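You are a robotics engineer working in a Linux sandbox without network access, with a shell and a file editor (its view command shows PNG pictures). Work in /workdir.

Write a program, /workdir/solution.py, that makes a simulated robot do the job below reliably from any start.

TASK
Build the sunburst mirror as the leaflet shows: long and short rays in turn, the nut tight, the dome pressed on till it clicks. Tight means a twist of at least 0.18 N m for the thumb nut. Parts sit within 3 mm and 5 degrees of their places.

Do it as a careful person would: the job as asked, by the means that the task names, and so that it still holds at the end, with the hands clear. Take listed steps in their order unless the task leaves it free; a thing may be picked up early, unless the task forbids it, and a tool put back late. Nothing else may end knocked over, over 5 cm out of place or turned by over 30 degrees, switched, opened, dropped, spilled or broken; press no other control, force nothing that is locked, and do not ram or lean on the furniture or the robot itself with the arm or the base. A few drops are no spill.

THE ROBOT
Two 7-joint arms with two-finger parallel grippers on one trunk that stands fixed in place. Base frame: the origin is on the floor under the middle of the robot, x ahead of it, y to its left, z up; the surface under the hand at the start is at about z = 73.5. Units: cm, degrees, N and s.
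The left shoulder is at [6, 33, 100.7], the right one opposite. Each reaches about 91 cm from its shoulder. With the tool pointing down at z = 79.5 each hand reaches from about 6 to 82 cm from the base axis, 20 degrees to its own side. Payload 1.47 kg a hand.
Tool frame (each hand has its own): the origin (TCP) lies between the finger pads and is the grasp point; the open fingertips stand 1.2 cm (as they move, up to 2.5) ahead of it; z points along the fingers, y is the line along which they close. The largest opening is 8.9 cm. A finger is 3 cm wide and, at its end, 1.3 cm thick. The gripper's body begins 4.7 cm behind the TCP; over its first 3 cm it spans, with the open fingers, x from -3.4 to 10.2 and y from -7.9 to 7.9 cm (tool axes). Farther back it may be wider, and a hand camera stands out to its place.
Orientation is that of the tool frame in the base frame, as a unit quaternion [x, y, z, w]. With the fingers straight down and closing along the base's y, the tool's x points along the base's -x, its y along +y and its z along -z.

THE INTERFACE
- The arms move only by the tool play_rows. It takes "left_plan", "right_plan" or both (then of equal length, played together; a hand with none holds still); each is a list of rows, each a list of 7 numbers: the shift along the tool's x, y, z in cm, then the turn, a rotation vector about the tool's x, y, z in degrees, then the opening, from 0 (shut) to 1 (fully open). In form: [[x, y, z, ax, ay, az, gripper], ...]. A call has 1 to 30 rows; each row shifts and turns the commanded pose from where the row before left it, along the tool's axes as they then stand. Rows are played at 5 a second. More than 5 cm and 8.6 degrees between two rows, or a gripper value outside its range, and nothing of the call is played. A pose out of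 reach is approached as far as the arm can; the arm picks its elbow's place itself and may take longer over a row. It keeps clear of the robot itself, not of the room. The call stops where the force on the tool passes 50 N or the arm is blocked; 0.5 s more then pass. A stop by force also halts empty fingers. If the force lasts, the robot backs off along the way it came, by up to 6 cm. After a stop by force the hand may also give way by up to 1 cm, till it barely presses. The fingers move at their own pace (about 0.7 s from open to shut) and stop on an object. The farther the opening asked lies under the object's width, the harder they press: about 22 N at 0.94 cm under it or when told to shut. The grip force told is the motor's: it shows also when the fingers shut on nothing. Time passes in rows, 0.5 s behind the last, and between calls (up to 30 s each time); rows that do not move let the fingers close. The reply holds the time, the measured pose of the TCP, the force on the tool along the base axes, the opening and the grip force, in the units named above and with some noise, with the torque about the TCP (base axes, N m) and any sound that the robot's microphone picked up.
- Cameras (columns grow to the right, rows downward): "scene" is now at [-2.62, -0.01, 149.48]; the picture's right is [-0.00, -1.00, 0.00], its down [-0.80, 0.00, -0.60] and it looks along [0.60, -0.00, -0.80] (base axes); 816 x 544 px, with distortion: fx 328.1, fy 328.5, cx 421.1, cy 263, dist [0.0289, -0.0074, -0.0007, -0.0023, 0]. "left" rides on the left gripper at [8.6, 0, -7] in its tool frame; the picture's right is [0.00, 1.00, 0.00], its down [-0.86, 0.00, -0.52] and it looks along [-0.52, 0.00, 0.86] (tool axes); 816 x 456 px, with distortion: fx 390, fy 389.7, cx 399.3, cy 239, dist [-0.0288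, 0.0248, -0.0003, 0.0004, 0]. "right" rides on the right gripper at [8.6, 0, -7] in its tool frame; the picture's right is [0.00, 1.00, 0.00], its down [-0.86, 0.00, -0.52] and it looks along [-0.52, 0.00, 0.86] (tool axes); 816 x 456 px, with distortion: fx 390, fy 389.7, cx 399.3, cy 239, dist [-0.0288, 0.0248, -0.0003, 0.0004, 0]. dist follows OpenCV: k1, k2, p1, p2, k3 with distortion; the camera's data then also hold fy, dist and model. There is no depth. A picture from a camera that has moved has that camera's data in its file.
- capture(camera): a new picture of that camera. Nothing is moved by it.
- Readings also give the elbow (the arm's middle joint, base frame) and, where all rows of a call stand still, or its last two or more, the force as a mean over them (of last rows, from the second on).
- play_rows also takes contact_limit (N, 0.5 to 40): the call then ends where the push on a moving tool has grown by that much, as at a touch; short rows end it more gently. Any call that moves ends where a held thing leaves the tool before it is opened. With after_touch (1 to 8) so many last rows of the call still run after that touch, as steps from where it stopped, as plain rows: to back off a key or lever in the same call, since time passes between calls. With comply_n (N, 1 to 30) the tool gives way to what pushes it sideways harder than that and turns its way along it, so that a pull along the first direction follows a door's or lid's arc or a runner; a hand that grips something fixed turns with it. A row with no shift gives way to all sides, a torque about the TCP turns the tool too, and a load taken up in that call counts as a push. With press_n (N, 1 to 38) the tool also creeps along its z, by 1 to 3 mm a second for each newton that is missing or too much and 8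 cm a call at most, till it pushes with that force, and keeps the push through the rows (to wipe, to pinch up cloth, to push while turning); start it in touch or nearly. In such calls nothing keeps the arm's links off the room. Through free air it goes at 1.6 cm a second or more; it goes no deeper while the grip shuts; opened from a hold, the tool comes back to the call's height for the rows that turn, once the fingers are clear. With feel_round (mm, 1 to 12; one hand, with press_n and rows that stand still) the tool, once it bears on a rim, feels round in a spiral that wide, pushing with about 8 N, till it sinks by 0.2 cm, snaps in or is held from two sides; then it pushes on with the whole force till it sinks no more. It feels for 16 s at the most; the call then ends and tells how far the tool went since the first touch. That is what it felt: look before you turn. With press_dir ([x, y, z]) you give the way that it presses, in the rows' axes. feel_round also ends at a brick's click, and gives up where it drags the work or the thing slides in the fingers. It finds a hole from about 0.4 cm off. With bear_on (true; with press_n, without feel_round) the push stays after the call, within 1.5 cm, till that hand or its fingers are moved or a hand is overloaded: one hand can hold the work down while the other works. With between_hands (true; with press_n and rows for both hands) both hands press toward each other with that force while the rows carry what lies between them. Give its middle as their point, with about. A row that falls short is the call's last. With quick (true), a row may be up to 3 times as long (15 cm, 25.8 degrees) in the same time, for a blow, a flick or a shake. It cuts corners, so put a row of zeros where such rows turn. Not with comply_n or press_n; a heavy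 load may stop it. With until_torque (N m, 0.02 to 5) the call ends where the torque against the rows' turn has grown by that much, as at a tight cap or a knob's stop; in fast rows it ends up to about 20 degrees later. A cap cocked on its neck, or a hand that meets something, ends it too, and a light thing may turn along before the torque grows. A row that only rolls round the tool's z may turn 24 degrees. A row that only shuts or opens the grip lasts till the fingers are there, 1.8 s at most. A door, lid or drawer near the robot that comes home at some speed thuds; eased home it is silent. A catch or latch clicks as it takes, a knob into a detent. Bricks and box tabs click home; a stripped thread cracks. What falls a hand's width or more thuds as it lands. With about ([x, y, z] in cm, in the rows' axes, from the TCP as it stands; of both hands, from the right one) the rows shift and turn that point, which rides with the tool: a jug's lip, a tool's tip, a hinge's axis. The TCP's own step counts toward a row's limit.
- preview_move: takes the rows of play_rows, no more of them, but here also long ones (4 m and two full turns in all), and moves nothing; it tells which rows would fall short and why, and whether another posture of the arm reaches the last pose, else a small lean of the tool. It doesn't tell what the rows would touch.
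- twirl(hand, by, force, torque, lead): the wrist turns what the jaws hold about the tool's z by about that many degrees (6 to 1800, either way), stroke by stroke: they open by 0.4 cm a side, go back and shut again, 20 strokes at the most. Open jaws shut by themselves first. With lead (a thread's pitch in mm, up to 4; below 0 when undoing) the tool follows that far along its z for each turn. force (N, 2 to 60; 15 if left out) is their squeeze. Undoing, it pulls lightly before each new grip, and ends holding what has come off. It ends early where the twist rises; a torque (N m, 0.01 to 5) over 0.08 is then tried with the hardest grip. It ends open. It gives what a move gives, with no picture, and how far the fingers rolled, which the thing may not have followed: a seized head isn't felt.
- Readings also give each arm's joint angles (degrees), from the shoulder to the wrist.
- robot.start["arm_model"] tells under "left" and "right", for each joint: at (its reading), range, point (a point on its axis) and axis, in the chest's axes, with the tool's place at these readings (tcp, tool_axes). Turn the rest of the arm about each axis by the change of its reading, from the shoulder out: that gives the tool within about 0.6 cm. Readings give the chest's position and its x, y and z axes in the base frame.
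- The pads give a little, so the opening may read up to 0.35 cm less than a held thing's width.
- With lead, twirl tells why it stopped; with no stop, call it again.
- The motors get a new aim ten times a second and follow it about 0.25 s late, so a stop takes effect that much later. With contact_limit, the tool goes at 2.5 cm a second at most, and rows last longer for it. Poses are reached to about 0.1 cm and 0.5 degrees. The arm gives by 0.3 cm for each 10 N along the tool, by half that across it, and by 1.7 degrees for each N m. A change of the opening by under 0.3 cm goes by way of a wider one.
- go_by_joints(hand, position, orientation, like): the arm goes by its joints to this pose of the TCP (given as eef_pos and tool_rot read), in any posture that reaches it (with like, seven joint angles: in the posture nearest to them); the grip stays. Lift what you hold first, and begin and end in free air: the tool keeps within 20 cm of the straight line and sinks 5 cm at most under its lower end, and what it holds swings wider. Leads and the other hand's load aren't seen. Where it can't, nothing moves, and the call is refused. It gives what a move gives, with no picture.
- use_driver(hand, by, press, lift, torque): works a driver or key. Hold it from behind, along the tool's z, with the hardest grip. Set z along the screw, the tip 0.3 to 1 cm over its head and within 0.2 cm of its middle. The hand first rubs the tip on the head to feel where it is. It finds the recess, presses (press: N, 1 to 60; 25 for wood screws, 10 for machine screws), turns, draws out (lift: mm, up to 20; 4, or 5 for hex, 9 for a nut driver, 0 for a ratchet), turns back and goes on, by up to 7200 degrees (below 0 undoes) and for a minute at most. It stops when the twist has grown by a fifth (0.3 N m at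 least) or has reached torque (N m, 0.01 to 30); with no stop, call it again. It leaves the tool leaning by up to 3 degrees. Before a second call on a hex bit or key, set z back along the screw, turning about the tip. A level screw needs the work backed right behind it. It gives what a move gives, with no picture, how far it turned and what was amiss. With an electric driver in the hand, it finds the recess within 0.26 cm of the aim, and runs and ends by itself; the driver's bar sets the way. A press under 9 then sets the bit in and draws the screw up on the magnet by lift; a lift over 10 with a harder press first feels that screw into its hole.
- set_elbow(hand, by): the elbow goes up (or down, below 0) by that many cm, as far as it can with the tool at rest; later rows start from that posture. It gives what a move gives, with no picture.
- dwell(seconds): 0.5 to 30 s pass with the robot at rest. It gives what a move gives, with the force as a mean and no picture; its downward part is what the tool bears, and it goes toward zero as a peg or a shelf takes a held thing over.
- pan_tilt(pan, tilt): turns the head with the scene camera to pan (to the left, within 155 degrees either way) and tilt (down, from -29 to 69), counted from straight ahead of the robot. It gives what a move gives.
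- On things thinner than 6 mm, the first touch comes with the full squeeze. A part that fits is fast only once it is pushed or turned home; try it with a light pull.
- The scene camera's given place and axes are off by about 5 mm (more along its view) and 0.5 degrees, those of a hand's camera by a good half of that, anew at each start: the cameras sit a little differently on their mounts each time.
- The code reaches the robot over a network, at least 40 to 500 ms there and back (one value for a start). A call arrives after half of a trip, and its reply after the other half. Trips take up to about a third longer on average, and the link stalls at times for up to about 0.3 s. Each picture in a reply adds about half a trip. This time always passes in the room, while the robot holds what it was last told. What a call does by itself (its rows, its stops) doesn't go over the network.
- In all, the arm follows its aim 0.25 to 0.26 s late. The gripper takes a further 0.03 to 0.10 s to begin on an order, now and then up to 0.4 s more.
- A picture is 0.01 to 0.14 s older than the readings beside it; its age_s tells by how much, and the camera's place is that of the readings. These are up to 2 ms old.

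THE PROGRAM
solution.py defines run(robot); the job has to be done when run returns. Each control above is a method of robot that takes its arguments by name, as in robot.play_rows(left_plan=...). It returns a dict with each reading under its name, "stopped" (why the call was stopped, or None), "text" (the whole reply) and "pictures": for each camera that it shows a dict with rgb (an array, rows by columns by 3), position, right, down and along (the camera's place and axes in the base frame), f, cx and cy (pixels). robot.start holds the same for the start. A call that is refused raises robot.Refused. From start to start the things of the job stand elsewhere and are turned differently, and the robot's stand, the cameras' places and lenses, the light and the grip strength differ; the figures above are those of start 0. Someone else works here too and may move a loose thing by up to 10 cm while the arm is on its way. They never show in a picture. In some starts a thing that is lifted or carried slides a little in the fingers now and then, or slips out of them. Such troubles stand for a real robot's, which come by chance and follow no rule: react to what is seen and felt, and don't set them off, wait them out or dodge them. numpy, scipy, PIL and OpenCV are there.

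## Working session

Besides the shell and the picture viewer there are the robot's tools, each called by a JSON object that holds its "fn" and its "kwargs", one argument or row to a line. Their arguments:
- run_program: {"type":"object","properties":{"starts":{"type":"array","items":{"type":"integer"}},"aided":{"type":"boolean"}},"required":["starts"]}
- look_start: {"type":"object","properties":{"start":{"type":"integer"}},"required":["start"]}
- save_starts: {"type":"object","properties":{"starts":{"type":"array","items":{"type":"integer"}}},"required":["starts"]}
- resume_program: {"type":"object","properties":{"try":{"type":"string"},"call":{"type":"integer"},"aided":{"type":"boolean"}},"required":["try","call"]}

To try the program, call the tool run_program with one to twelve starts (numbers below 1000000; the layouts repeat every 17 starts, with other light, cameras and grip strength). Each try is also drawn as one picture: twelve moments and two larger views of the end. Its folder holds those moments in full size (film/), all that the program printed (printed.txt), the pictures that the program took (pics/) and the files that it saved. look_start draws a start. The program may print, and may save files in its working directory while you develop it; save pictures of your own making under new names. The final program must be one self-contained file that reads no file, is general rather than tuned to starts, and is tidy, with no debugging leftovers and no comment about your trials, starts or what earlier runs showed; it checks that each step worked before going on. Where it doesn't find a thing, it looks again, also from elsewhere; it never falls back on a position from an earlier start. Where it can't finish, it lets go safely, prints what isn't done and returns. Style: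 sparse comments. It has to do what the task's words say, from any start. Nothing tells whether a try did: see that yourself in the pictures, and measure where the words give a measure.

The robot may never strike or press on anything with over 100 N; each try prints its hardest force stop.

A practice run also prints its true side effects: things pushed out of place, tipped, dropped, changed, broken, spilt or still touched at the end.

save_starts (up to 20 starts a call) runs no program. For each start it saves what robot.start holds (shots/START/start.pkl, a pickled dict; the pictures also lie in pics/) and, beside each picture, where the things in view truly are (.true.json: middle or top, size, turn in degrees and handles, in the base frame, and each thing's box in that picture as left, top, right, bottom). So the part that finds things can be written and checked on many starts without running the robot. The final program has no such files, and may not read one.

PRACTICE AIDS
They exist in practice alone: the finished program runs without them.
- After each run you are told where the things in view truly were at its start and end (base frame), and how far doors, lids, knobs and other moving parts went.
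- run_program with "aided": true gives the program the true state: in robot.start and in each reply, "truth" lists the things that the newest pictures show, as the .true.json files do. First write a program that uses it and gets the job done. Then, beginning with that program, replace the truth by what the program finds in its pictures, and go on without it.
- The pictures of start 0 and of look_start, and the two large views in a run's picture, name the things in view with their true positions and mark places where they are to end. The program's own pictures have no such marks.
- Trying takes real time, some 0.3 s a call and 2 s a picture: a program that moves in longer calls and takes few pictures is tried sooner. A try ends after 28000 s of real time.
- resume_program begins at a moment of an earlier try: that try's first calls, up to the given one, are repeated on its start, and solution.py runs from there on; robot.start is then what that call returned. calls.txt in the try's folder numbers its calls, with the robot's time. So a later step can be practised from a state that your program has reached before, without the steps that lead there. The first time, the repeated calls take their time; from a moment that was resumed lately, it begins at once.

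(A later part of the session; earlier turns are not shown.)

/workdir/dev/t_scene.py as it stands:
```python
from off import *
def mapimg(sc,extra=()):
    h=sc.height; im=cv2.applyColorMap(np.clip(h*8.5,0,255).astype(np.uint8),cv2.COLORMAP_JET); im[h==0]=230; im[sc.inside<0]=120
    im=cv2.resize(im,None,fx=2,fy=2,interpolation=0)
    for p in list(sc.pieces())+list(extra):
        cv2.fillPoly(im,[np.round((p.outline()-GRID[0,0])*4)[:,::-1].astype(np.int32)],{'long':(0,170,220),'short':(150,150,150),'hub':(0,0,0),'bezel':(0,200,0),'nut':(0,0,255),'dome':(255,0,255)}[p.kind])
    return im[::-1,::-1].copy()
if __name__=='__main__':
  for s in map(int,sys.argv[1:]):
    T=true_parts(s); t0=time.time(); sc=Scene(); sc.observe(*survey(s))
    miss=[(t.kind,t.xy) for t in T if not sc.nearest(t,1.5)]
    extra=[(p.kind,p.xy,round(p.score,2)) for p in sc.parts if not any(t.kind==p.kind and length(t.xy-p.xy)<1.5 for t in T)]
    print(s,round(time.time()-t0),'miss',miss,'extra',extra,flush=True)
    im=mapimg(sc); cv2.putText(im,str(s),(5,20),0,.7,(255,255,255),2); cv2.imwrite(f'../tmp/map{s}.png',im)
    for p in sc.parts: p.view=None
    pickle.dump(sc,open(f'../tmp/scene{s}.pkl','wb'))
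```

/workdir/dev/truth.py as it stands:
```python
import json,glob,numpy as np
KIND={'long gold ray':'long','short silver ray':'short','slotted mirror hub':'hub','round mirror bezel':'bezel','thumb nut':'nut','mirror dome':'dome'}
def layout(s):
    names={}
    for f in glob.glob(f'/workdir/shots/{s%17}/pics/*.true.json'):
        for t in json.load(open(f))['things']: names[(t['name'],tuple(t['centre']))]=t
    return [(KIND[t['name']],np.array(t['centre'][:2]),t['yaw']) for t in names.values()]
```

```bash
cd /workdir && sed -n 421,900p dev/src/g_job.py; cat dev/note.py dev/x2.py dev/ed.py
```

```text
        if plan is None:
            raise Trouble("the other hand finds no hold on the work")
        pin, pose = plan
        self.failures.append((helper.name, pin))
        arm.go(pose.raised(2))
        arm.settle(pose.raised(2))
        helper.set_gap(0)
        outside = pin.shifted(at(8 * (pin.p[:2] - hub.xy) / length(pin.p[:2] - hub.xy), 5))
        try:
            self.travel(helper, outside)
            helper.settle(pin.raised(1.5))
            if not helper.lower(pin.p[2] - 0.6):
                raise Trouble("the other hand found nothing to hold")
            helper.go(helper.aim.raised(-0.55), step=0.15)
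            note("pin", helper.pose.p - pin.p, self.readings[helper.name + "_ft_force"], helper.joints, truth=hub)
            if arm.lower(pose.p[2]):
                raise Trouble("the fingers don't get round the nut")
            firm = 0
            for _ in range(30):
                stopped = self.stroke(arm, 75, 3, until_torque=TIGHT)
                firm = firm + 1 if stopped and abs(wrap(arm.pose.yaw - pose.yaw)) < 25 else 0
                if firm == 2:
                    self.tight = True
                    break
                arm.settle(Pose(at(arm.pose.p, pose.p[2]), pose.yaw))
        finally:
            arm.set_gap(HOLD["nut"].wide)
            arm.move(arm.aim.raised(3))
            helper.move(helper.aim.raised(2), outside)
        self.park(helper)

    def add_dome(self):
        arm = self.take_for_stud("dome")
        if arm:
            pose = self.over_stud(arm, "dome")
            arm.lower(pose.p[2] - 0.1, step=0.15)
            note("stud", arm.pose.p - pose.p, truth=self.scene.hub.seat("dome"))
            self.check_hold(arm)
            for _ in range(3):
                arm.play([[0] * 7] * 2, press_n=12, feel_round=4)
                arm.aim = arm.pose
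                note("dome", self.readings.get("heard"), arm.grip.part_at(arm.pose).z - TABLE, self.readings["stopped"])
                if self.readings.pop("heard", None):
                    self.clicked = True
                    break
            self.release(arm)
            arm.rise(3)
            self.check_stud(arm, "dome", SEAT_HEIGHT["dome"])

    # ---- the whole

    def missing(self):
        kinds = [piece.kind for piece in self.scene.pieces()]
        return [kind for kind, count in NEEDED.items() if kinds.count(kind) < count]

    def step(self):
        """Does the next thing that is due; returns whether all is done."""
        if self.missing():
            self.survey()
        if self.missing():
            raise Trouble("not found: " + ", ".join(self.missing()))
        hub = self.scene.hub
        site = None if hub.slots else self.site()
        wedged = [] if hub.slots else [part for part in self.crowding(hub, hub, 16.0) if not self.grips(part)]
        if site is not None:
            self.move_hub(site)
        elif wedged:
            self.set_aside(wedged, hub.xy)
        elif len(hub.slots) < 12:
            self.add_ray("long" if list(hub.slots.values()).count("long") < 6 else "short")
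        elif "bezel" not in hub.stack:
            self.add_bezel()
        elif "nut" not in hub.stack:
            self.add_nut()
        elif not self.tight:
            self.tighten()
        elif "dome" not in hub.stack:
            self.add_dome()
        else:
            return True
        return False

    def free_hand(self, arm):
        """Puts down what the hand still holds, and looks at where it was."""
        grip, xy = arm.grip, arm.pose.p[:2]
        if grip and self.holds(arm):
            spot = self.parking(grip, xy, self.scene.hub_model.xy)
            if spot is None:
                raise Trouble(f"no place for the {grip.kind}")
            return self.put(arm, spot)
        arm.grip = None
        arm.move(arm.aim.height(max(arm.aim.p[2], TABLE + 9)))
        arm.set_gap(1.0)
        self.look_round(arm, xy)

    def lift_off(self):
        for arm in self.arms:
            away = np.array([-4, 0, HIGH + 2 - arm.aim.p[2]])
            arm.follow([arm.aim.shifted(share * away) for share in np.linspace(0, 1, 3 + int(length(away) / 3))[1:]])
            arm.unwind(arm.park)

    def build(self):
        self.lift_off()
        troubles, troubled = 0, False
        for _ in range(150):
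            try:
                if self.current and (troubled or self.current.grip):
                    troubled = False
                    self.free_hand(self.current)
                if self.step():
                    break
            except Trouble as trouble:
                note("TROUBLE", trouble)
                print(trouble)
                troubles, troubled = troubles + 1, True
                if troubles > 3:
                    break
        for arm in self.arms:
            self.park(arm)


def run(robot):
    Builder(robot).build()


_LOG = {"robot": None, "truth": []}
_KIND = {'long gold ray': 'long', 'short silver ray': 'short', 'slotted mirror hub': 'hub', 'round mirror bezel': 'bezel', 'thumb nut': 'nut', 'mirror dome': 'dome'}


def note(*items, truth=None):
    def text(v):
        if isinstance(v, Part):
            return f"<{v.kind} {v.xy[0]:.2f} {v.xy[1]:.2f} {wrap(v.yaw):.1f} z{v.z - TABLE:.2f} s{v.score:.2f}>"
        if isinstance(v, np.ndarray):
            return str(np.round(v, 2).tolist())
        return f"{v:.2f}" if isinstance(v, float) else str(v)[:170]
    line = f"{_LOG.get('calls', 0):4d} " + " ".join(text(v) for v in items)
    if truth is not None:
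        near = [t for t in _LOG["truth"] if _KIND.get(t["name"]) == truth.kind]
        if near:
            def place(t):
                back = (PROFILE[truth.kind][0, 0] + PROFILE[truth.kind][-1, 0]) / 2 if truth.kind in RAYS else 0
                return np.array(t["centre"][:2]) - back * unit(t["yaw"])
            t = min(near, key=lambda t: length(place(t) - truth.xy))
            line += f" | true {np.round(place(t) - truth.xy, 2).tolist()} z {t['centre'][2]} yaw {t['yaw']}"
    with open("log.txt", "a") as f:
        f.write(line + "\n")


class _Spy:
    def __init__(self, robot):
        self._robot = robot
        _LOG["calls"] = 0

    def __getattr__(self, name):
        thing = getattr(self._robot, name)
        if name in ("start", "Refused"):
            return thing

        def call(**arguments):
            reply = thing(**arguments)
            _LOG["calls"] += 1
            if reply.get("truth"):
                _LOG["truth"] = reply["truth"]
            if reply.get("heard"):
                note("HEARD", reply["heard"])
            return reply
        return call


_run = run


def run(robot):
    import traceback
    try:
        _run(_Spy(robot))
    except Exception:
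        with open("log.txt", "a") as f:
            f.write(traceback.format_exc())
        raise


M = {1: {"left": [-0.17, -0.02, 0.34, -0.1, 0.11, -0.17], "right": [0.08, -0.14, -0.26, 0.09, 0.28, 0.11]}}


def _builder(robot, mounts):
    class R:
        Refused = robot.Refused
        start = dict(robot.start)
        def __getattr__(self, n): return getattr(robot, n)
    R.start.update(robot.dwell(seconds=0.5))
    b = Builder(R())
    for a in b.arms: a.mount = np.array(mounts[a.name])
    b.lift_off()
    robot.capture(camera="scene")
    T = [(_KIND.get(t["name"]), np.array(t["centre"]), t["yaw"]) for t in _LOG["truth"]]
    c, y = next((c, y) for k, c, y in T if k == "hub")
    hub = Part("hub", c[:2], y)
    for k, p, y in sorted(T, key=lambda t: t[1][2]):
        r = length(p[:2] - c[:2])
        if k in RAYS and abs(r - (8.5 if k == "long" else 6.95)) < 0.3 and p[2] < 74.3: hub.slots[int(round((y - hub.yaw) / 30)) % 12] = k
        if k in SEAT_HEIGHT and r < 0.3: hub.stack.append(k)
    note("inject", hub, hub.slots, hub.stack)
    b.scene.hub_model = hub
    return b


def _run(robot):
    _builder(robot, M[1]).build()
def sub(f,a,b,n=1):
    p='/workdir/dev/src/'+f; s=open(p).read(); assert s.count(a)>=1,(f,a); open(p,'w').write(s.replace(a,b,n))
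def between(f,a,b,new):
    p='/workdir/dev/src/'+f; s=open(p).read(); i=s.index(a); j=s.index(b,i) if b else len(s); open(p,'w').write(s[:i]+new+s[j:])
```

```bash
cd /workdir && ls runs; ls runs/022_start1 | head; grep -n "" runs/022_start1/log.txt | sed -n 1,110p | cut -c1-230
```

```text
002_start0
003_start0
004_start0
005_start0
006_start0
007_start0
008_start0
009_start0
010_start0
011_start0
012_start0
013_start0
014_start0
015_start0
016_start16
016_start9
017_start0
017_start1
017_start2
017_start3
017_start4
017_start5
017_start6
017_start7
017_start8
018_start10
018_start11
018_start12
018_start13
018_start14
018_start15
018_start16
018_start9
019_start1
019_start11
020_start1
021_start1
022_start1
calls.txt
film
film.png
log.txt
pics
printed.txt
solution.py
1:   6 inject <hub 54.00 3.00 -101.0 z0.00 s0.00> {10: 'long', 1: 'short', 8: 'long', 11: 'short', 4: 'long', 3: 'short', 7: 'short', 6: 'long', 9: 'short', 0: 'long'} []
2:  38 survey [('dome', 1.45)] 6
3:  41 drag <long 83.49 31.52 91.3 z0.00 s1.71> False [-12.0, 0.23]
4:  81 survey [] 6
5:  84 drag <long 82.69 31.41 92.7 z0.00 s1.73> False [-11.0, 0.23]
6:  99 drag <long 80.99 31.51 93.6 z0.00 s1.35> False [-9.0, 0.18]
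7: 114 drag <long 79.75 31.51 93.3 z0.00 s1.44> False [-8.0, 0.16]
8: 128 drag <long 78.23 31.75 93.6 z0.00 s1.35> False [-6.54, 2.51]
9: 144 sight <long 77.17 32.05 92.9 z0.00 s1.52> | true [0.04, 0.02] z 74.2 yaw 93.0
10: 148 grasp left <long 77.17 32.05 92.9 z0.00 s1.52> 0 3.50 2.12 [-0.04, 0.11, 0.1]
11: 152 gauge <long 42.92 20.64 -84.2 z5.06 s0.51> [0.04, 0.02] best 0.60 0.09 | true [-0.01, -0.05] z 79.3 yaw -84.0
12: 159 sight <long 42.92 22.99 -84.0 z0.00 s1.28> | true [-0.04, -0.07] z 74.2 yaw -84.0
13: 163 sight <long 42.90 23.01 -84.6 z0.00 s1.38> | true [-0.01, -0.08] z 74.2 yaw -84.0
14: 169 grasp left <long 42.90 23.01 -84.6 z0.00 s1.38> 180 3.50 2.07 [-0.07, -0.01, 0.02]
15: 172 gauge <long 52.22 4.57 -40.7 z5.52 s0.69> [-0.0, -0.03] best 0.69 -0.00 | true [0.11, -0.07] z 79.7 yaw -41.0
16: 174 gauge <long 52.17 4.61 -40.7 z8.47 s0.66> [-0.06, -0.03] best 0.77 -0.07 | true [0.1, -0.04] z 82.7 yaw -41.0
17: 176 gauge <long 52.20 4.58 -40.4 z14.55 s0.83> [-0.05, -0.02] best 0.83 -0.05 | true [0.06, -0.02] z 88.7 yaw -41.0
18: 176 sight <hub 53.97 3.06 -100.5 z0.00 s1.67> | true [0.03, -0.06] z 74.9 yaw -101.0
19: 182 insert 2 [0.01, -0.02, 0.03] | true [0.07, -0.03] z 74.2 yaw -40.0
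20: 186 touch -0.00
21: 188 sight <hub 53.97 3.04 -100.6 z0.00 s1.68> | true [0.03, -0.04] z 74.9 yaw -100.0
22: 188 seat <long 60.49 -2.41 -39.6 z0.00 s0.81> [0.11, 0.09] 0.92 | true [-0.08, -0.01] z 74.2 yaw -40.0
23: 193 sight <short 65.93 -15.31 -96.9 z0.00 s1.71> | true [-0.0, -0.0] z 74.2 yaw -97.0
24: 197 grasp right <short 65.93 -15.31 -96.9 z0.00 s1.71> 180 3.10 1.69 [0.13, 0.17, 0.0]
25: 200 gauge <short 52.76 1.24 49.1 z5.58 s0.60> [0.1, -0.02] best 0.70 -0.01 | true [-0.01, -0.03] z 79.8 yaw 49.0
26: 200 sight <hub 53.93 3.04 -100.4 z0.00 s1.67> | true [0.07, -0.04] z 74.9 yaw -100.0
27: 204 insert 5 [-0.05, -0.07, 0.0] | true [0.05, -0.03] z 74.2 yaw 50.0
28: 208 touch 0.01
29: 210 sight <hub 53.91 2.99 -100.5 z0.00 s1.74> | true [0.09, 0.01] z 74.9 yaw -101.0
30: 210 seat <short 59.36 9.33 50.2 z0.00 s1.00> [-0.01, -0.02] 0.70 | true [0.05, -0.04] z 74.2 yaw 50.0
31: 215 sight <bezel 51.61 44.47 0.0 z0.00 s1.41> | true [-0.01, 0.03] z 74.2 yaw -166.0
32: 219 grasp left <bezel 51.61 44.47 0.0 z0.00 s1.41> 195 5.30 7.04 [0.02, -0.02, -0.01]
33: 221 washer <washer 51.57 44.50 -0.1 z3.81 s0.94> [-0.03, 0.02] | true [-0.0, 0.03] z 77.9 yaw -166.0
34: 223 washer <washer 51.67 4.37 -46.9 z6.47 s0.96> [-0.02, 0.07] | true [0.01, 0.0] z 80.6 yaw 147.0
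35: 225 washer <washer 51.71 4.36 -46.9 z9.52 s0.90> [-0.07, 0.08] | true [0.02, 0.02] z 83.7 yaw 147.0
36: 227 washer <washer 51.82 4.27 -46.9 z15.48 s0.96> [-0.03, 0.07] | true [-0.05, 0.0] z 89.6 yaw 147.0
37: 227 sight <hub 53.98 3.02 -100.7 z0.00 s1.62> | true [0.02, -0.02] z 74.9 yaw -101.0
38: 233   stir 0.12 0.16
39: 233 stud [-0.03, 0.11, 0.16] | true [-0.08, 0.08] z 75.9 yaw 148.0
40: 238 sight <hub 53.84 3.21 -100.4 z0.00 s1.62> | true [0.06, -0.11] z 74.9 yaw -101.0
41: 238 stacked <bezel 53.84 3.23 -100.4 z1.35 s0.77> [-0.0, 0.02] z 1.61 | true [0.06, -0.03] z 75.6 yaw 148.0
42: 243 sight <nut 45.69 -43.31 0.0 z0.00 s1.83> | true [0.01, 0.01] z 74.1 yaw -23.0
43: 249 grasp right <nut 45.69 -43.31 0.0 z0.00 s1.83> 165 4.40 2.94 [-0.09, -0.08, -0.12]
44: 253 gauge <nut 55.76 1.55 152.1 z6.61 s0.82> [0.07, -0.02] best 0.82 0.07 | true [-0.02, -0.02] z 80.7 yaw 129.0
45: 255 gauge <nut 55.86 1.49 152.1 z9.49 s0.81> [0.05, -0.01] best 0.83 0.05 | true [-0.03, -0.04] z 83.6 yaw 129.0
46: 257 gauge <nut 55.83 1.44 152.1 z15.53 s0.80> [0.04, -0.02] best 0.80 0.04 | true [-0.01, 0.02] z 89.7 yaw 129.0
47: 257 sight <hub 53.95 3.16 -100.9 z0.00 s1.61> | true [-0.05, -0.06] z 74.9 yaw -101.0
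48: 262 stud [0.02, -0.11, 0.84] | true [0.05, -0.16] z 76.7 yaw 129.0
49: 263 stroke None [54.03, 3.08, 78.56] 0.47 [0.03, 0.03, -0.02] 4.36 | true [0.05, -0.06] z 76.6 yaw -62.0
50: 267 sight <hub 54.09 3.11 -101.5 z0.00 s1.61> | true [-0.09, -0.01] z 74.9 yaw -101.0
51: 267 stacked <nut 54.05 3.10 -101.5 z2.45 s0.93> [-0.04, -0.01] z 2.32 | true [-0.05, 0.0] z 76.6 yaw -62.0
52: 270 sight <hub 54.09 3.11 -101.6 z0.00 s1.62> | true [-0.09, -0.01] z 74.9 yaw -101.0
53: 276 stroke None [54.09, 3.32, 78.18] 0.06 [-0.04, 0.07, -0.04] 4.39 | true [0.11, 0.19] z 76.5 yaw 103.0
54: 282 stroke None [54.07, 3.35, 78.12] -0.31 [0.03, -0.01, 0.0] 4.39 | true [0.11, 0.19] z 76.5 yaw -94.0
55: 285 stroke None [54.11, 3.37, 78.14] 0.18 [-0.05, 0.0, -0.01] 4.39 | true [0.11, 0.19] z 76.4 yaw 72.0
56: 288 stroke None [54.09, 3.32, 78.02] -0.08 [0.01, 0.0, -0.01] 4.38 | true [0.11, 0.19] z 76.3 yaw -120.0
57: 291 stroke None [54.13, 3.36, 78.16] 0.14 [0.0, 0.02, -0.02] 4.44 | true [0.11, 0.29] z 76.3 yaw 54.0
58: 297 stroke None [54.08, 3.31, 78.22] -0.03 [-0.04, 0.01, -0.03] 4.39 | true [0.11, 0.29] z 76.2 yaw -139.0
59: 303 stroke None [54.15, 3.27, 78.1] 0.01 [0.01, 0.01, 0.01] 4.40 | true [0.11, 0.19] z 76.1 yaw 29.0
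60: 307 stroke None [54.04, 3.19, 78.11] -0.20 [-0.01, -0.03, -0.01] 4.43 | true [0.11, 0.19] z 76.1 yaw -162.0
61: 311 stroke None [54.07, 3.21, 78.04] 0.21 [-0.01, 0.02, 0.02] 4.40 | true [0.01, 0.09] z 76.0 yaw 5.0
62: 317 stroke None [54.06, 3.19, 78.13] -0.24 [0.04, -0.02, -0.01] 4.44 | true [0.01, 0.09] z 75.9 yaw 172.0
63: 321 stroke stopped in row 5 (right hand): the torque grew by the amount asked; the commanded pose is now the measured one [54.19, 3.21, 78.02] -44.14 [0.04, -0.07, -0.04] 2.93 | true [0.11, 0.19] z 75.9 yaw 134.0
64: 325 sight <hub 54.23 3.22 -98.6 z0.00 s1.62> | true [-0.03, 0.08] z 74.9 yaw -99.0
65: 336 pin [0.08, 0.0, -0.0] [-1.0, 0.1, 10.4] [-11.8, 37.2, 15.8, 109.4, 51.8, 55.8, 44.3] | true [-0.03, 0.08] z 74.9 yaw -99.0
66: 338 stroke stopped in row 16 (right hand): the torque grew by the amount asked; the commanded pose is now the measured one [54.25, 3.21, 78.12] -40.11 [0.02, -0.01, -0.12] 2.96 | true [-0.03, 0.08] z 75.9 yaw 94.0
67: 344 stroke None [54.28, 3.19, 78.1] -74.54 [-0.02, 0.02, 0.05] 2.93 | true [0.07, -0.02] z 75.9 yaw 23.0
68: 350 stroke None [54.34, 3.1, 78.09] -75.36 [0.02, 0.03, 0.06] 2.88 | true [0.17, -0.22] z 75.9 yaw -38.0
69: 356 stroke stopped in row 24 (right hand): the torque grew by the amount asked; the commanded pose is now the measured one [54.4, 2.92, 78.06] -59.55 [0.05, -0.06, -0.08] 2.88 | true [0.17, -0.32] z 75.9 yaw -82.0
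70: 359 stroke None [54.36, 3.1, 78.05] -74.77 [-0.02, 0.02, 0.03] 2.93 | true [0.17, -0.12] z 75.9 yaw -157.0
71: 365 stroke None [54.52, 3.16, 78.12] -74.94 [-0.03, -0.01, 0.14] 3.02 | true [0.27, -0.02] z 75.9 yaw 131.0
72: 371 stroke None [54.49, 3.05, 78.07] -74.91 [-0.02, -0.03, 0.06] 2.93 | true [0.27, -0.12] z 75.9 yaw 56.0
73: 377 stroke None [54.37, 3.11, 78.08] -75.17 [-0.01, -0.01, -0.01] 2.96 | true [0.17, -0.12] z 76.0 yaw -17.0
74: 381 stroke None [54.55, 3.05, 78.11] -74.92 [-0.03, 0.02, -0.02] 2.97 | true [0.27, -0.02] z 75.9 yaw -92.0
75: 386 stroke None [54.74, 3.04, 78.15] -74.97 [-0.04, 0.03, 0.09] 2.91 | true [0.47, -0.12] z 75.9 yaw -159.0
76: 392 stroke None [54.66, 3.2, 78.09] -75.16 [0.02, -0.01, 0.02] 2.99 | true [0.47, -0.12] z 75.9 yaw 127.0
77: 395 stroke None [54.7, 3.14, 78.18] -74.84 [-0.05, 0.03, 0.18] 2.89 | true [0.47, -0.02] z 75.9 yaw 52.0
78: 401 stroke None [54.75, 3.06, 78.08] -75.13 [0.0, 0.04, 0.06] 3.01 | true [0.57, -0.22] z 75.9 yaw -22.0
79: 405 stroke None [54.85, 3.15, 78.08] -74.63 [-0.01, 0.04, 0.1] 2.94 | true [0.67, -0.12] z 75.9 yaw -96.0
80: 411 stroke None [54.92, 3.05, 78.13] -75.16 [0.02, 0.01, 0.13] 2.95 | true [0.67, -0.12] z 75.9 yaw -159.0
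81: 417 stroke None [54.82, 2.99, 78.15] -75.24 [0.04, 0.04, 0.16] 2.97 | true [0.57, -0.22] z 75.9 yaw 128.0
82: 423 stroke None [54.91, 2.92, 78.14] -74.72 [0.0, -0.01, 0.12] 2.92 | true [0.67, -0.32] z 75.9 yaw 54.0
83: 429 stroke None [54.84, 2.99, 78.05] -75.12 [0.02, 0.0, 0.0] 2.89 | true [0.57, -0.12] z 75.9 yaw -9.0
84: 433 stroke None [54.76, 2.94, 78.09] -75.25 [0.0, 0.0, 0.05] 3.02 | true [0.57, -0.22] z 75.9 yaw -83.0
85: 439 stroke None [54.74, 2.85, 78.22] -74.91 [0.02, -0.02, 0.11] 2.90 | true [0.47, -0.32] z 75.9 yaw -158.0
86: 445 stroke None [54.91, 2.78, 78.15] -75.06 [-0.05, -0.01, 0.06] 3.02 | true [0.67, -0.42] z 75.9 yaw 127.0
87: 448 stroke None [54.88, 2.81, 78.17] -74.93 [0.02, 0.01, 0.06] 2.86 | true [0.67, -0.52] z 75.9 yaw 53.0
88: 454 stroke None [54.74, 2.65, 78.08] -74.94 [0.01, -0.05, 0.07] 3.03 | true [0.47, -0.62] z 75.9 yaw -21.0
89: 457 stroke None [54.68, 2.73, 78.05] -75.25 [0.04, -0.01, -0.02] 2.93 | true [0.47, -0.52] z 75.9 yaw -97.0
90: 461 stroke None [54.61, 2.71, 78.19] -74.65 [0.04, 0.01, 0.09] 3.01 | true [0.37, -0.52] z 75.9 yaw -171.0
91: 467 stroke None [54.55, 2.68, 78.12] -74.88 [-0.01, -0.02, 0.13] 2.90 | true [0.37, -0.52] z 75.9 yaw 114.0
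92: 473 stroke None [54.6, 2.56, 78.05] -75.12 [-0.01, -0.02, 0.09] 2.89 | true [0.37, -0.62] z 75.9 yaw 52.0
93: 479 stroke None [54.57, 2.51, 78.21] -74.81 [-0.01, -0.01, 0.09] 3.01 | true [0.37, -0.72] z 75.9 yaw -22.0
94: 485 stroke None [54.64, 2.51, 78.16] -75.00 [0.02, -0.01, 0.22] 2.91 | true [0.37, -0.72] z 75.9 yaw -96.0
95: 491 stroke None [54.63, 2.31, 78.05] -75.09 [0.04, 0.02, 0.14] 2.88 | true [0.37, -0.92] z 75.9 yaw -158.0
96: 504 sight <hub 54.61 2.30 -98.8 z0.00 s1.20> | true [-0.01, -0.0] z 74.9 yaw 20.0
97: 510 stroke stopped in row 4 (right hand): the torque grew by the amount asked; the commanded pose is now the measured one [54.7, 2.28, 78.01] -22.47 [-0.04, -0.06, 0.03] 2.89 | true [0.09, -0.0] z 75.9 yaw -170.0
98: 516 TROUBLE the hub has been moved
99: 527 sight <hub 54.70 2.32 -51.3 z0.00 s1.25> | true [-0.0, -0.02] z 74.9 yaw 8.0
100: 533 stroke stopped in row 4 (right hand): the torque grew by the amount asked; the commanded pose is now the measured one [54.87, 2.34, 78.06] 0.21 [0.04, 0.01, -0.01] 2.95 | true [0.1, 0.08] z 75.9 yaw -171.0
101: 537 sight <hub 54.80 2.39 -51.7 z0.00 s1.16> | true [-0.0, 0.01] z 74.9 yaw 7.0
102: 547 pin [-0.01, -0.08, -0.32] [-5.5, 1.1, 11.7] [-55.4, -57.4, 114.6, 142.0, -6.1, -0.3, 2.1] | true [-0.0, 0.01] z 74.9 yaw 8.0
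103: 549 stroke stopped in row 4 (right hand): the torque grew by the amount asked; the commanded pose is now the measured one [54.82, 2.42, 78.1] -0.12 [-0.03, -0.05, 0.03] 2.91 | true [-0.0, 0.01] z 75.9 yaw -171.0
104: 555 stroke None [54.67, 2.38, 78.14] -75.16 [0.01, 0.0, 0.0] 2.90 | true [-0.1, 0.01] z 76.0 yaw 115.0
105: 558 stroke None [54.74, 2.43, 78.2] -74.85 [-0.02, 0.04, 0.18] 2.89 | true [-0.2, 0.11] z 75.9 yaw 53.0
106: 564 stroke stopped in row 25 (right hand): the torque grew by the amount asked; the commanded pose is now the measured one [54.74, 2.36, 78.1] -65.11 [0.01, 0.0, -0.09] 2.91 | true [-0.0, -0.09] z 75.9 yaw 3.0
107: 570 stroke None [54.55, 2.36, 78.1] -74.19 [0.02, -0.01, 0.19] 2.88 | true [-0.2, -0.09] z 75.9 yaw -68.0
108: 576 stroke None [54.47, 2.42, 78.08] -75.06 [0.17, -0.08, 0.11] 2.94 | true [-0.4, 0.11] z 75.9 yaw -128.0
109: 580 stroke None [54.59, 2.22, 78.09] -74.98 [0.01, -0.06, 0.16] 2.92 | true [-0.3, -0.09] z 75.9 yaw 173.0
110: 586 stroke None [54.53, 2.4, 78.02] -75.01 [0.01, -0.02, 0.16] 2.91 | true [-0.3, 0.01] z 75.9 yaw 112.0
```

```bash
cd /workdir && sed -n 815,850p runs/022_start1/calls.txt | cut -c1-260; cat dev/off.py dev/idx.py
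```

```text
815 1825.1 s play_rows
816 1825.9 s play_rows
817 1826.8 s play_rows
818 1827.6 s play_rows
819 1833.9 s play_rows
820 1834.9 s play_rows
821 1835.7 s play_rows
822 1836.5 s play_rows
823 1839.1 s play_rows
824 1840.5 s play_rows
825 1842.1 s play_rows
826 1846.2 s play_rows
827 1846.3 s capture
828 1852.4 s play_rows
829 1853.2 s play_rows
830 1854.0 s play_rows
831 1854.9 s play_rows
832 1856.6 s play_rows
833 1863.2 s play_rows
834 1864.5 s play_rows
835 1866.7 s play_rows
836 1867.5 s play_rows
837 1870.1 s play_rows
838 1871.5 s play_rows
839 1874.3 s play_rows
840 1880.6 s play_rows
841 1882.0 s play_rows
842 1884.4 s play_rows
843 1885.2 s play_rows
844 1886.0 s play_rows
845 1886.8 s play_rows
846 1896.0 s play_rows
847 1897.2 s play_rows
848 1900.7 s play_rows
849 1901.5 s play_rows
850 1902.3 s play_rows
"""offline helpers"""
import sys,glob,json,time,pickle,os
sys.path.insert(0,'/workdir/dev')
import numpy as np, cv2
np.set_printoptions(suppress=True,precision=2,linewidth=200)
src=''.join(open(f).read() for f in sorted(glob.glob('/workdir/dev/src/*.py')))
open('/workdir/tmp/sol.py','w').write(src); sys.path.insert(0,'/workdir/tmp')
from sol import *
from geo import load
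from truth import layout
class FakeArm:
    def __init__(s,p,opening=1.0,mount=None):
        A=np.array([p['right'],p['down'],p['along']],float); u,_,v=np.linalg.svd(A); A=u@v
        a=np.radians(31.2); C=np.array([[0,1,0],[-np.cos(a),0,-np.sin(a)],[-np.sin(a),0,np.cos(a)]])
        R=A.T@C; s.pose=Pose.of(np.array(p['position'])-R@[8.6,0,-7],R); s.opening=opening; s.mount=np.zeros(6) if mount is None else mount
def view(f,opening=1.0,mount=None):
    p=load(f); v=View(p,None if 'scene' in f else FakeArm(p,opening,mount)); v.file=f; return v
def survey(s):
    d=f"/workdir/runs/{'017' if s<9 else '018'}_start{s}/pics"
    return [view(f) for f in sorted(glob.glob(d+'/*.png')) if '000_' not in f]
def true_parts(s):
    out=[]
    for k,xy,yaw in layout(s):
        if k in RAYS: xy=xy-unit(yaw)*(PROFILE[k][0,0]+PROFILE[k][-1,0])/2
        out.append(Part(k,xy,yaw))
    return out
def draw(v,parts,col=(0,255,0),im=None,label=True):
    if im is None:
        im=v.picture['rgb'][:,:,::-1].copy(); im[v.open==0]=im[v.open==0]//2+np.array([0,0,60],np.uint8)
    for p in parts:
        for u in v.project(p.edges()[:,:3]): 
            if abs(u).max()<2000: cv2.circle(im,(int(round(u[0])),int(round(u[1]))),0,col,-1)
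        u=v.project(at(p.xy,p.z))
        if label and abs(u).max()<2000: cv2.putText(im,f'{p.kind} {p.score:.2f}',(int(u[0]),int(u[1])),0,.45,(0,0,255),1)
    return im
import glob,re,sys,os
def pics(run,skip=None):
    """call number (as in log.txt) -> picture file"""
    caps=[int(l.split()[0]) for l in open(f'/workdir/runs/{run}/calls.txt') if 'capture' in l]
    fs=sorted([f for f in glob.glob(f'/workdir/runs/{run}/pics/*.png') if '/000_' not in f],key=lambda f:int(re.findall(r'/(\d+)_[a-z]+.png',f)[0]))
    if skip is None: skip={'022_start1':502}.get(run,0)
    return {c-skip:f for c,f in zip(caps[::-1],fs[::-1])}
def mounts(run):
    m={}
    if run.startswith('022'): run='019_start1'
    for l in open(f'/workdir/runs/{run}/log.txt'):
        w=l.split()
        if len(w)>2 and w[1]=='mount' and 'None' not in l: m[w[2]]=eval(l[l.index('['):l.index(']')+1])
    return m
if __name__=='__main__':
    p=pics(sys.argv[1]); print(' '.join(p[int(c)] for c in sys.argv[2:]))
```

```bash
cd /workdir && grep -A2 drag runs/019_start*/log.txt | cut -c1-200; cat dev/t_plan.py; cat dev/x1.py | head -60
```

```text
runs/019_start1/log.txt:  58 drag <long 63.14 20.08 -177.9 z0.00 s1.79> False [-12.37, -6.55]
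runs/019_start1/log.txt-  85 mount left [-0.17, -0.02, 0.34, -0.1, 0.11, -0.17]
runs/019_start1/log.txt-  88 sight <long 58.50 17.86 -178.7 z0.00 s1.60> | true [0.03, -0.06] z 74.2 yaw -179.0
--
runs/019_start1/log.txt: 206 drag <long 81.99 16.06 110.3 z0.00 s1.86> False [-4.79, 15.27]
runs/019_start1/log.txt: 222 drag <long 80.65 23.14 110.5 z0.00 s1.58> False [-8.87, 4.62]
runs/019_start1/log.txt: 237 drag <long 78.22 24.81 111.1 z0.00 s1.68> False [-6.96, 0.79]
runs/019_start1/log.txt- 252 sight <long 75.99 25.04 110.9 z0.00 s1.63> | true [0.05, 0.04] z 74.2 yaw 111.0
runs/019_start1/log.txt- 258 grasp left <long 75.99 25.04 110.9 z0.00 s1.63> 180 3.50 2.08 [-0.05, 0.17, 0.1]
--
runs/019_start1/log.txt: 460 drag <short 74.60 -7.67 -120.0 z0.00 s1.74> False [-7.51, -2.77]
runs/019_start1/log.txt- 474 sight <short 71.47 -8.90 -114.1 z0.00 s1.56> | true [0.05, -0.0] z 74.2 yaw -114.0
runs/019_start1/log.txt- 480 grasp right <short 71.47 -8.90 -114.1 z0.00 s1.56> 180 3.10 1.73 [-0.11, 0.01, -0.01]
from t_scene import *
import sol
sol.note=lambda *a,**k:None
class FakeRobot:
    def __init__(s,n): s.start=pickle.load(open(f'../shots/{n}/start.pkl','rb'))
def dry(n):
    b=Builder(FakeRobot(n)); sc=b.scene=pickle.load(open(f'../tmp/scene{n}.pkl','rb')); sc.measure_heights()
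    log=[]; 
    for a in b.arms: a.aim=a.park; a.mount=np.ones(6); a.twist_now=lambda a=a:a.twist(a.aim)
    def way(arm,goal):
        w=b.way(arm,goal); arm.aim=goal
        if arm.grip and w[0].p[2]>TABLE+11: log.append(f'(high {w[0].p[2]-TABLE:.0f})')
    def pick(grip,part):
        arm=grip.arm; b.current=arm; b.other(arm).aim=b.other(arm).park; arm.gap=4; b.readings[arm.name+'_opening']=4
        way(arm,b.viewpoint(arm,grip.pose_for(part),4)); sc.forget(part); arm.grip=grip; arm.aim=grip.pose_for(part).raised(3.6)
    def put(arm,spot):
        way(arm,b.viewpoint(arm,arm.grip.pose_for(spot),4,5)); arm.grip=None; log.append(f'put-{spot.kind}')
        sc.set_hub(spot) if spot.kind=='hub' else sc.parts.append(spot)
    def drag(part):
        p=b.dragging(part)
        if p: log.append(f'DRAG-{part.kind}{np.round(part.xy)}{np.round(p[2])}'); part.xy=part.xy+p[2]
        return bool(p)
    def add_ray(kind):
        plan=b.insertion(kind,b.current)
        if plan is None: return Builder.add_ray(b,kind)
        ray,grip,slot=plan; pick(grip,ray); pose=grip.pose_for(sc.hub.seat(kind,slot))
        way(grip.arm,b.viewpoint(grip.arm,Pose(at(sc.hub.xy,pose.p[2]),pose.yaw),2.7,5.5)); way(grip.arm,pose.raised(CARRY))
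        grip.arm.grip=None; sc.hub.slots[slot]=kind; log.append(grip.arm.name[0].upper() if grip.turn==0 else grip.arm.name[0])
    def stud(kind):
        def f():
            arm=b.take_for_stud(kind)
            if arm:
                way(arm,b.viewpoint(arm,Pose(at(sc.hub.xy,TABLE+2.7),b.stud_yaw(arm,kind)),4,6.5)); arm.grip=None; sc.hub.stack.append(kind); log.append(kind+arm.name[0])
        return f
    def tighten():
        p=b.pinning(b.current,b.other(b.current)); b.tight=True; log.append(f'pin {b.other(b.current).twist(p[0]):.0f}/{length(p[0].tilt):.0f}' if p else 'NOPIN')
    b.pick,b.put,b.drag,b.add_ray,b.add_bezel,b.add_nut,b.add_dome,b.tighten=pick,put,drag,add_ray,stud('bezel'),stud('nut'),stud('dome'),tighten
    if n==1: sc.parts.append(Part('long',np.array([66.02,1.78]),-170)); sc.height[(abs(GRID[...,0]-66)<8)&(abs(GRID[...,1]-2)<8)]=0; sc.from_things=distance_from(sc.height>0)
    t0=time.time(); h0=sc.hub.xy
    try:
        for i in range(32):
            if b.step(): break
    except Trouble as e: log.append('TROUBLE '+str(e))
    print(n,f'{time.time()-t0:.0f}s',h0,sc.hub.xy,' '.join(log),flush=True)
    im=mapimg(sc); cv2.imwrite(f'../tmp/end{n}.png',im)
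for n in map(int,sys.argv[1:]): dry(n)


def _builder(robot, mounts, slots, stack=(), hub=None):
    class R:
        Refused = robot.Refused
        start = dict(robot.start)
        def __getattr__(self, n): return getattr(robot, n)
    print(sorted(robot.start))
    R.start.setdefault("arm_model", {n: {"point": [np.array([6, 33 * s, 0])]} for n, s in (("left", 1), ("right", -1))})
    if "left_eef_pos" not in R.start: R.start.update(robot.dwell(seconds=0.5))
    b = Builder(R())
    for a in b.arms: a.mount = np.array(mounts[a.name])
    b.scene.hub_model = Part("hub", np.array(hub[:2]), hub[2], slots=dict(slots), stack=list(stack))
    return b

M1 = {"left": [-0.17, -0.02, 0.34, -0.1, 0.11, -0.17], "right": [0.08, -0.14, -0.26, 0.09, 0.28, 0.11]}

def _wiggle(robot):
    b = _builder(robot, M1, {2: "long"}, hub=(53.9, 3.1, 19.0))
    sc, arm = b.scene, b.arms[0]
    sc.set_hub(sc.hub_model); sc.solid[:] = False; sc.bare[:] = True; sc.carve([])
    arm.gap = 0
    arm.grip = grip = Grip(arm, "long", 0, np.array([-0.0, 0, 2.70]))
    arm.grip.offset[0] = -0.09
    def tr():
        t = [t for t in _LOG["truth"] if t["name"] == "long gold ray"]
        t = min(t, key=lambda t: length(np.array(t["centre"][:2]) - arm.pose.p[:2]))
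        return round(t["centre"][2] - 0.7 - arm.pose.p[2] + grip.offset[2], 2)
    for force, limit, miss in [(2, 2, (0, 0)), (2, 2, (0, .1)), (2, 2, (0, -.15)), (2, 2, (0, .2)), (2, 2, (0, -.25)), (2, 2, (-.15, 0)), (2, 2, (-.25, .1)), (2, 2, (.25, 0)),
                               (1.5, 1.2, (0, .2)), (1.5, 1.2, (-.2, -.2)), (1.5, 1.2, (.3, .15)), (3, 1.2, (0, -.25)), (3, 1.2, (-.2, .2)), (3, 1.2, (.3, 0))]:
        arm.go(grip.pose_for(sc.hub.seat("long", 4)).raised(CARRY))
        v = arm.picture(); v.cover(v.open, grip.part_at(arm.pose), 0, 0.3)
        old = sc.hub; sc.set_hub(v.fit(sc.hub, (10, 7, 5, 3)))
        seat = sc.hub.seat("long", 4); R = rot_z(seat.yaw)[:2, :2]
        pose = grip.pose_for(seat)
        arm.settle(pose.shifted(at(R @ miss, 0.9)))
        e0 = (arm.pose.p - pose.p)[:2] @ R
        t = arm.lower(pose.p[2] - 0.3, limit, 0.1)
        note(force, limit, miss, "hubmoved", sc.hub.xy - old.xy, sc.hub.yaw - old.yaw, "e", e0, (arm.pose.p - pose.p)[:2] @ R, t, "H", arm.pose.p[2] - pose.p[2], "rise", tr())
        for r in (0.12, 0.22, 0.3):
            if arm.pose.p[2] - pose.p[2] > 0.15:
                arm.stir(r, force)
                note("   stir", r, (arm.pose.p - pose.p)[:2] @ R, "H", arm.pose.p[2] - pose.p[2], "rise", tr(), b.readings["stopped"], b.readings["clock"])
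        if arm.pose.p[2] - pose.p[2] > 0.15 or tr() > 0.1:
            arm.rise(1.5); arm.settle(pose.raised(0.9)); arm.lower(pose.p[2] - 0.6, 9, 0.15)
            note("   level", arm.pose.p[2] - pose.p[2], tr())
        arm.rise(2)
    for miss in ((0, 0), (0.35, 0), (0, 0.35)):
        arm.go(pose.raised(2)); arm.gap = 0
        arm.settle(pose.shifted(at(R @ miss, 0.9))); arm.lower(pose.p[2] - 0.3, 2, 0.1)
        h = arm.pose.p[2] - pose.p[2]
        arm.set_gap(2.7); arm.rise(2.5); arm.gap = 0
        spot = Pose(at(sc.hub.xy + 4.2 * unit(seat.yaw), TABLE + 1.4 + tip_ahead(0)), pose.yaw)
        arm.go(spot.raised(1.2)); arm.set_gap(0)
        t = arm.lower(spot.p[2] - 0.5, 3, 0.15)
        note("touch", miss, h, t, arm.pose.p - spot.p, truth=seat)
        arm.rise(2); arm.gap = 3.5; arm.go(pose.raised(3)); arm.picture(); arm.go(pose); arm.set_gap(0); arm.rise(1.5)


def _rest(robot):
```

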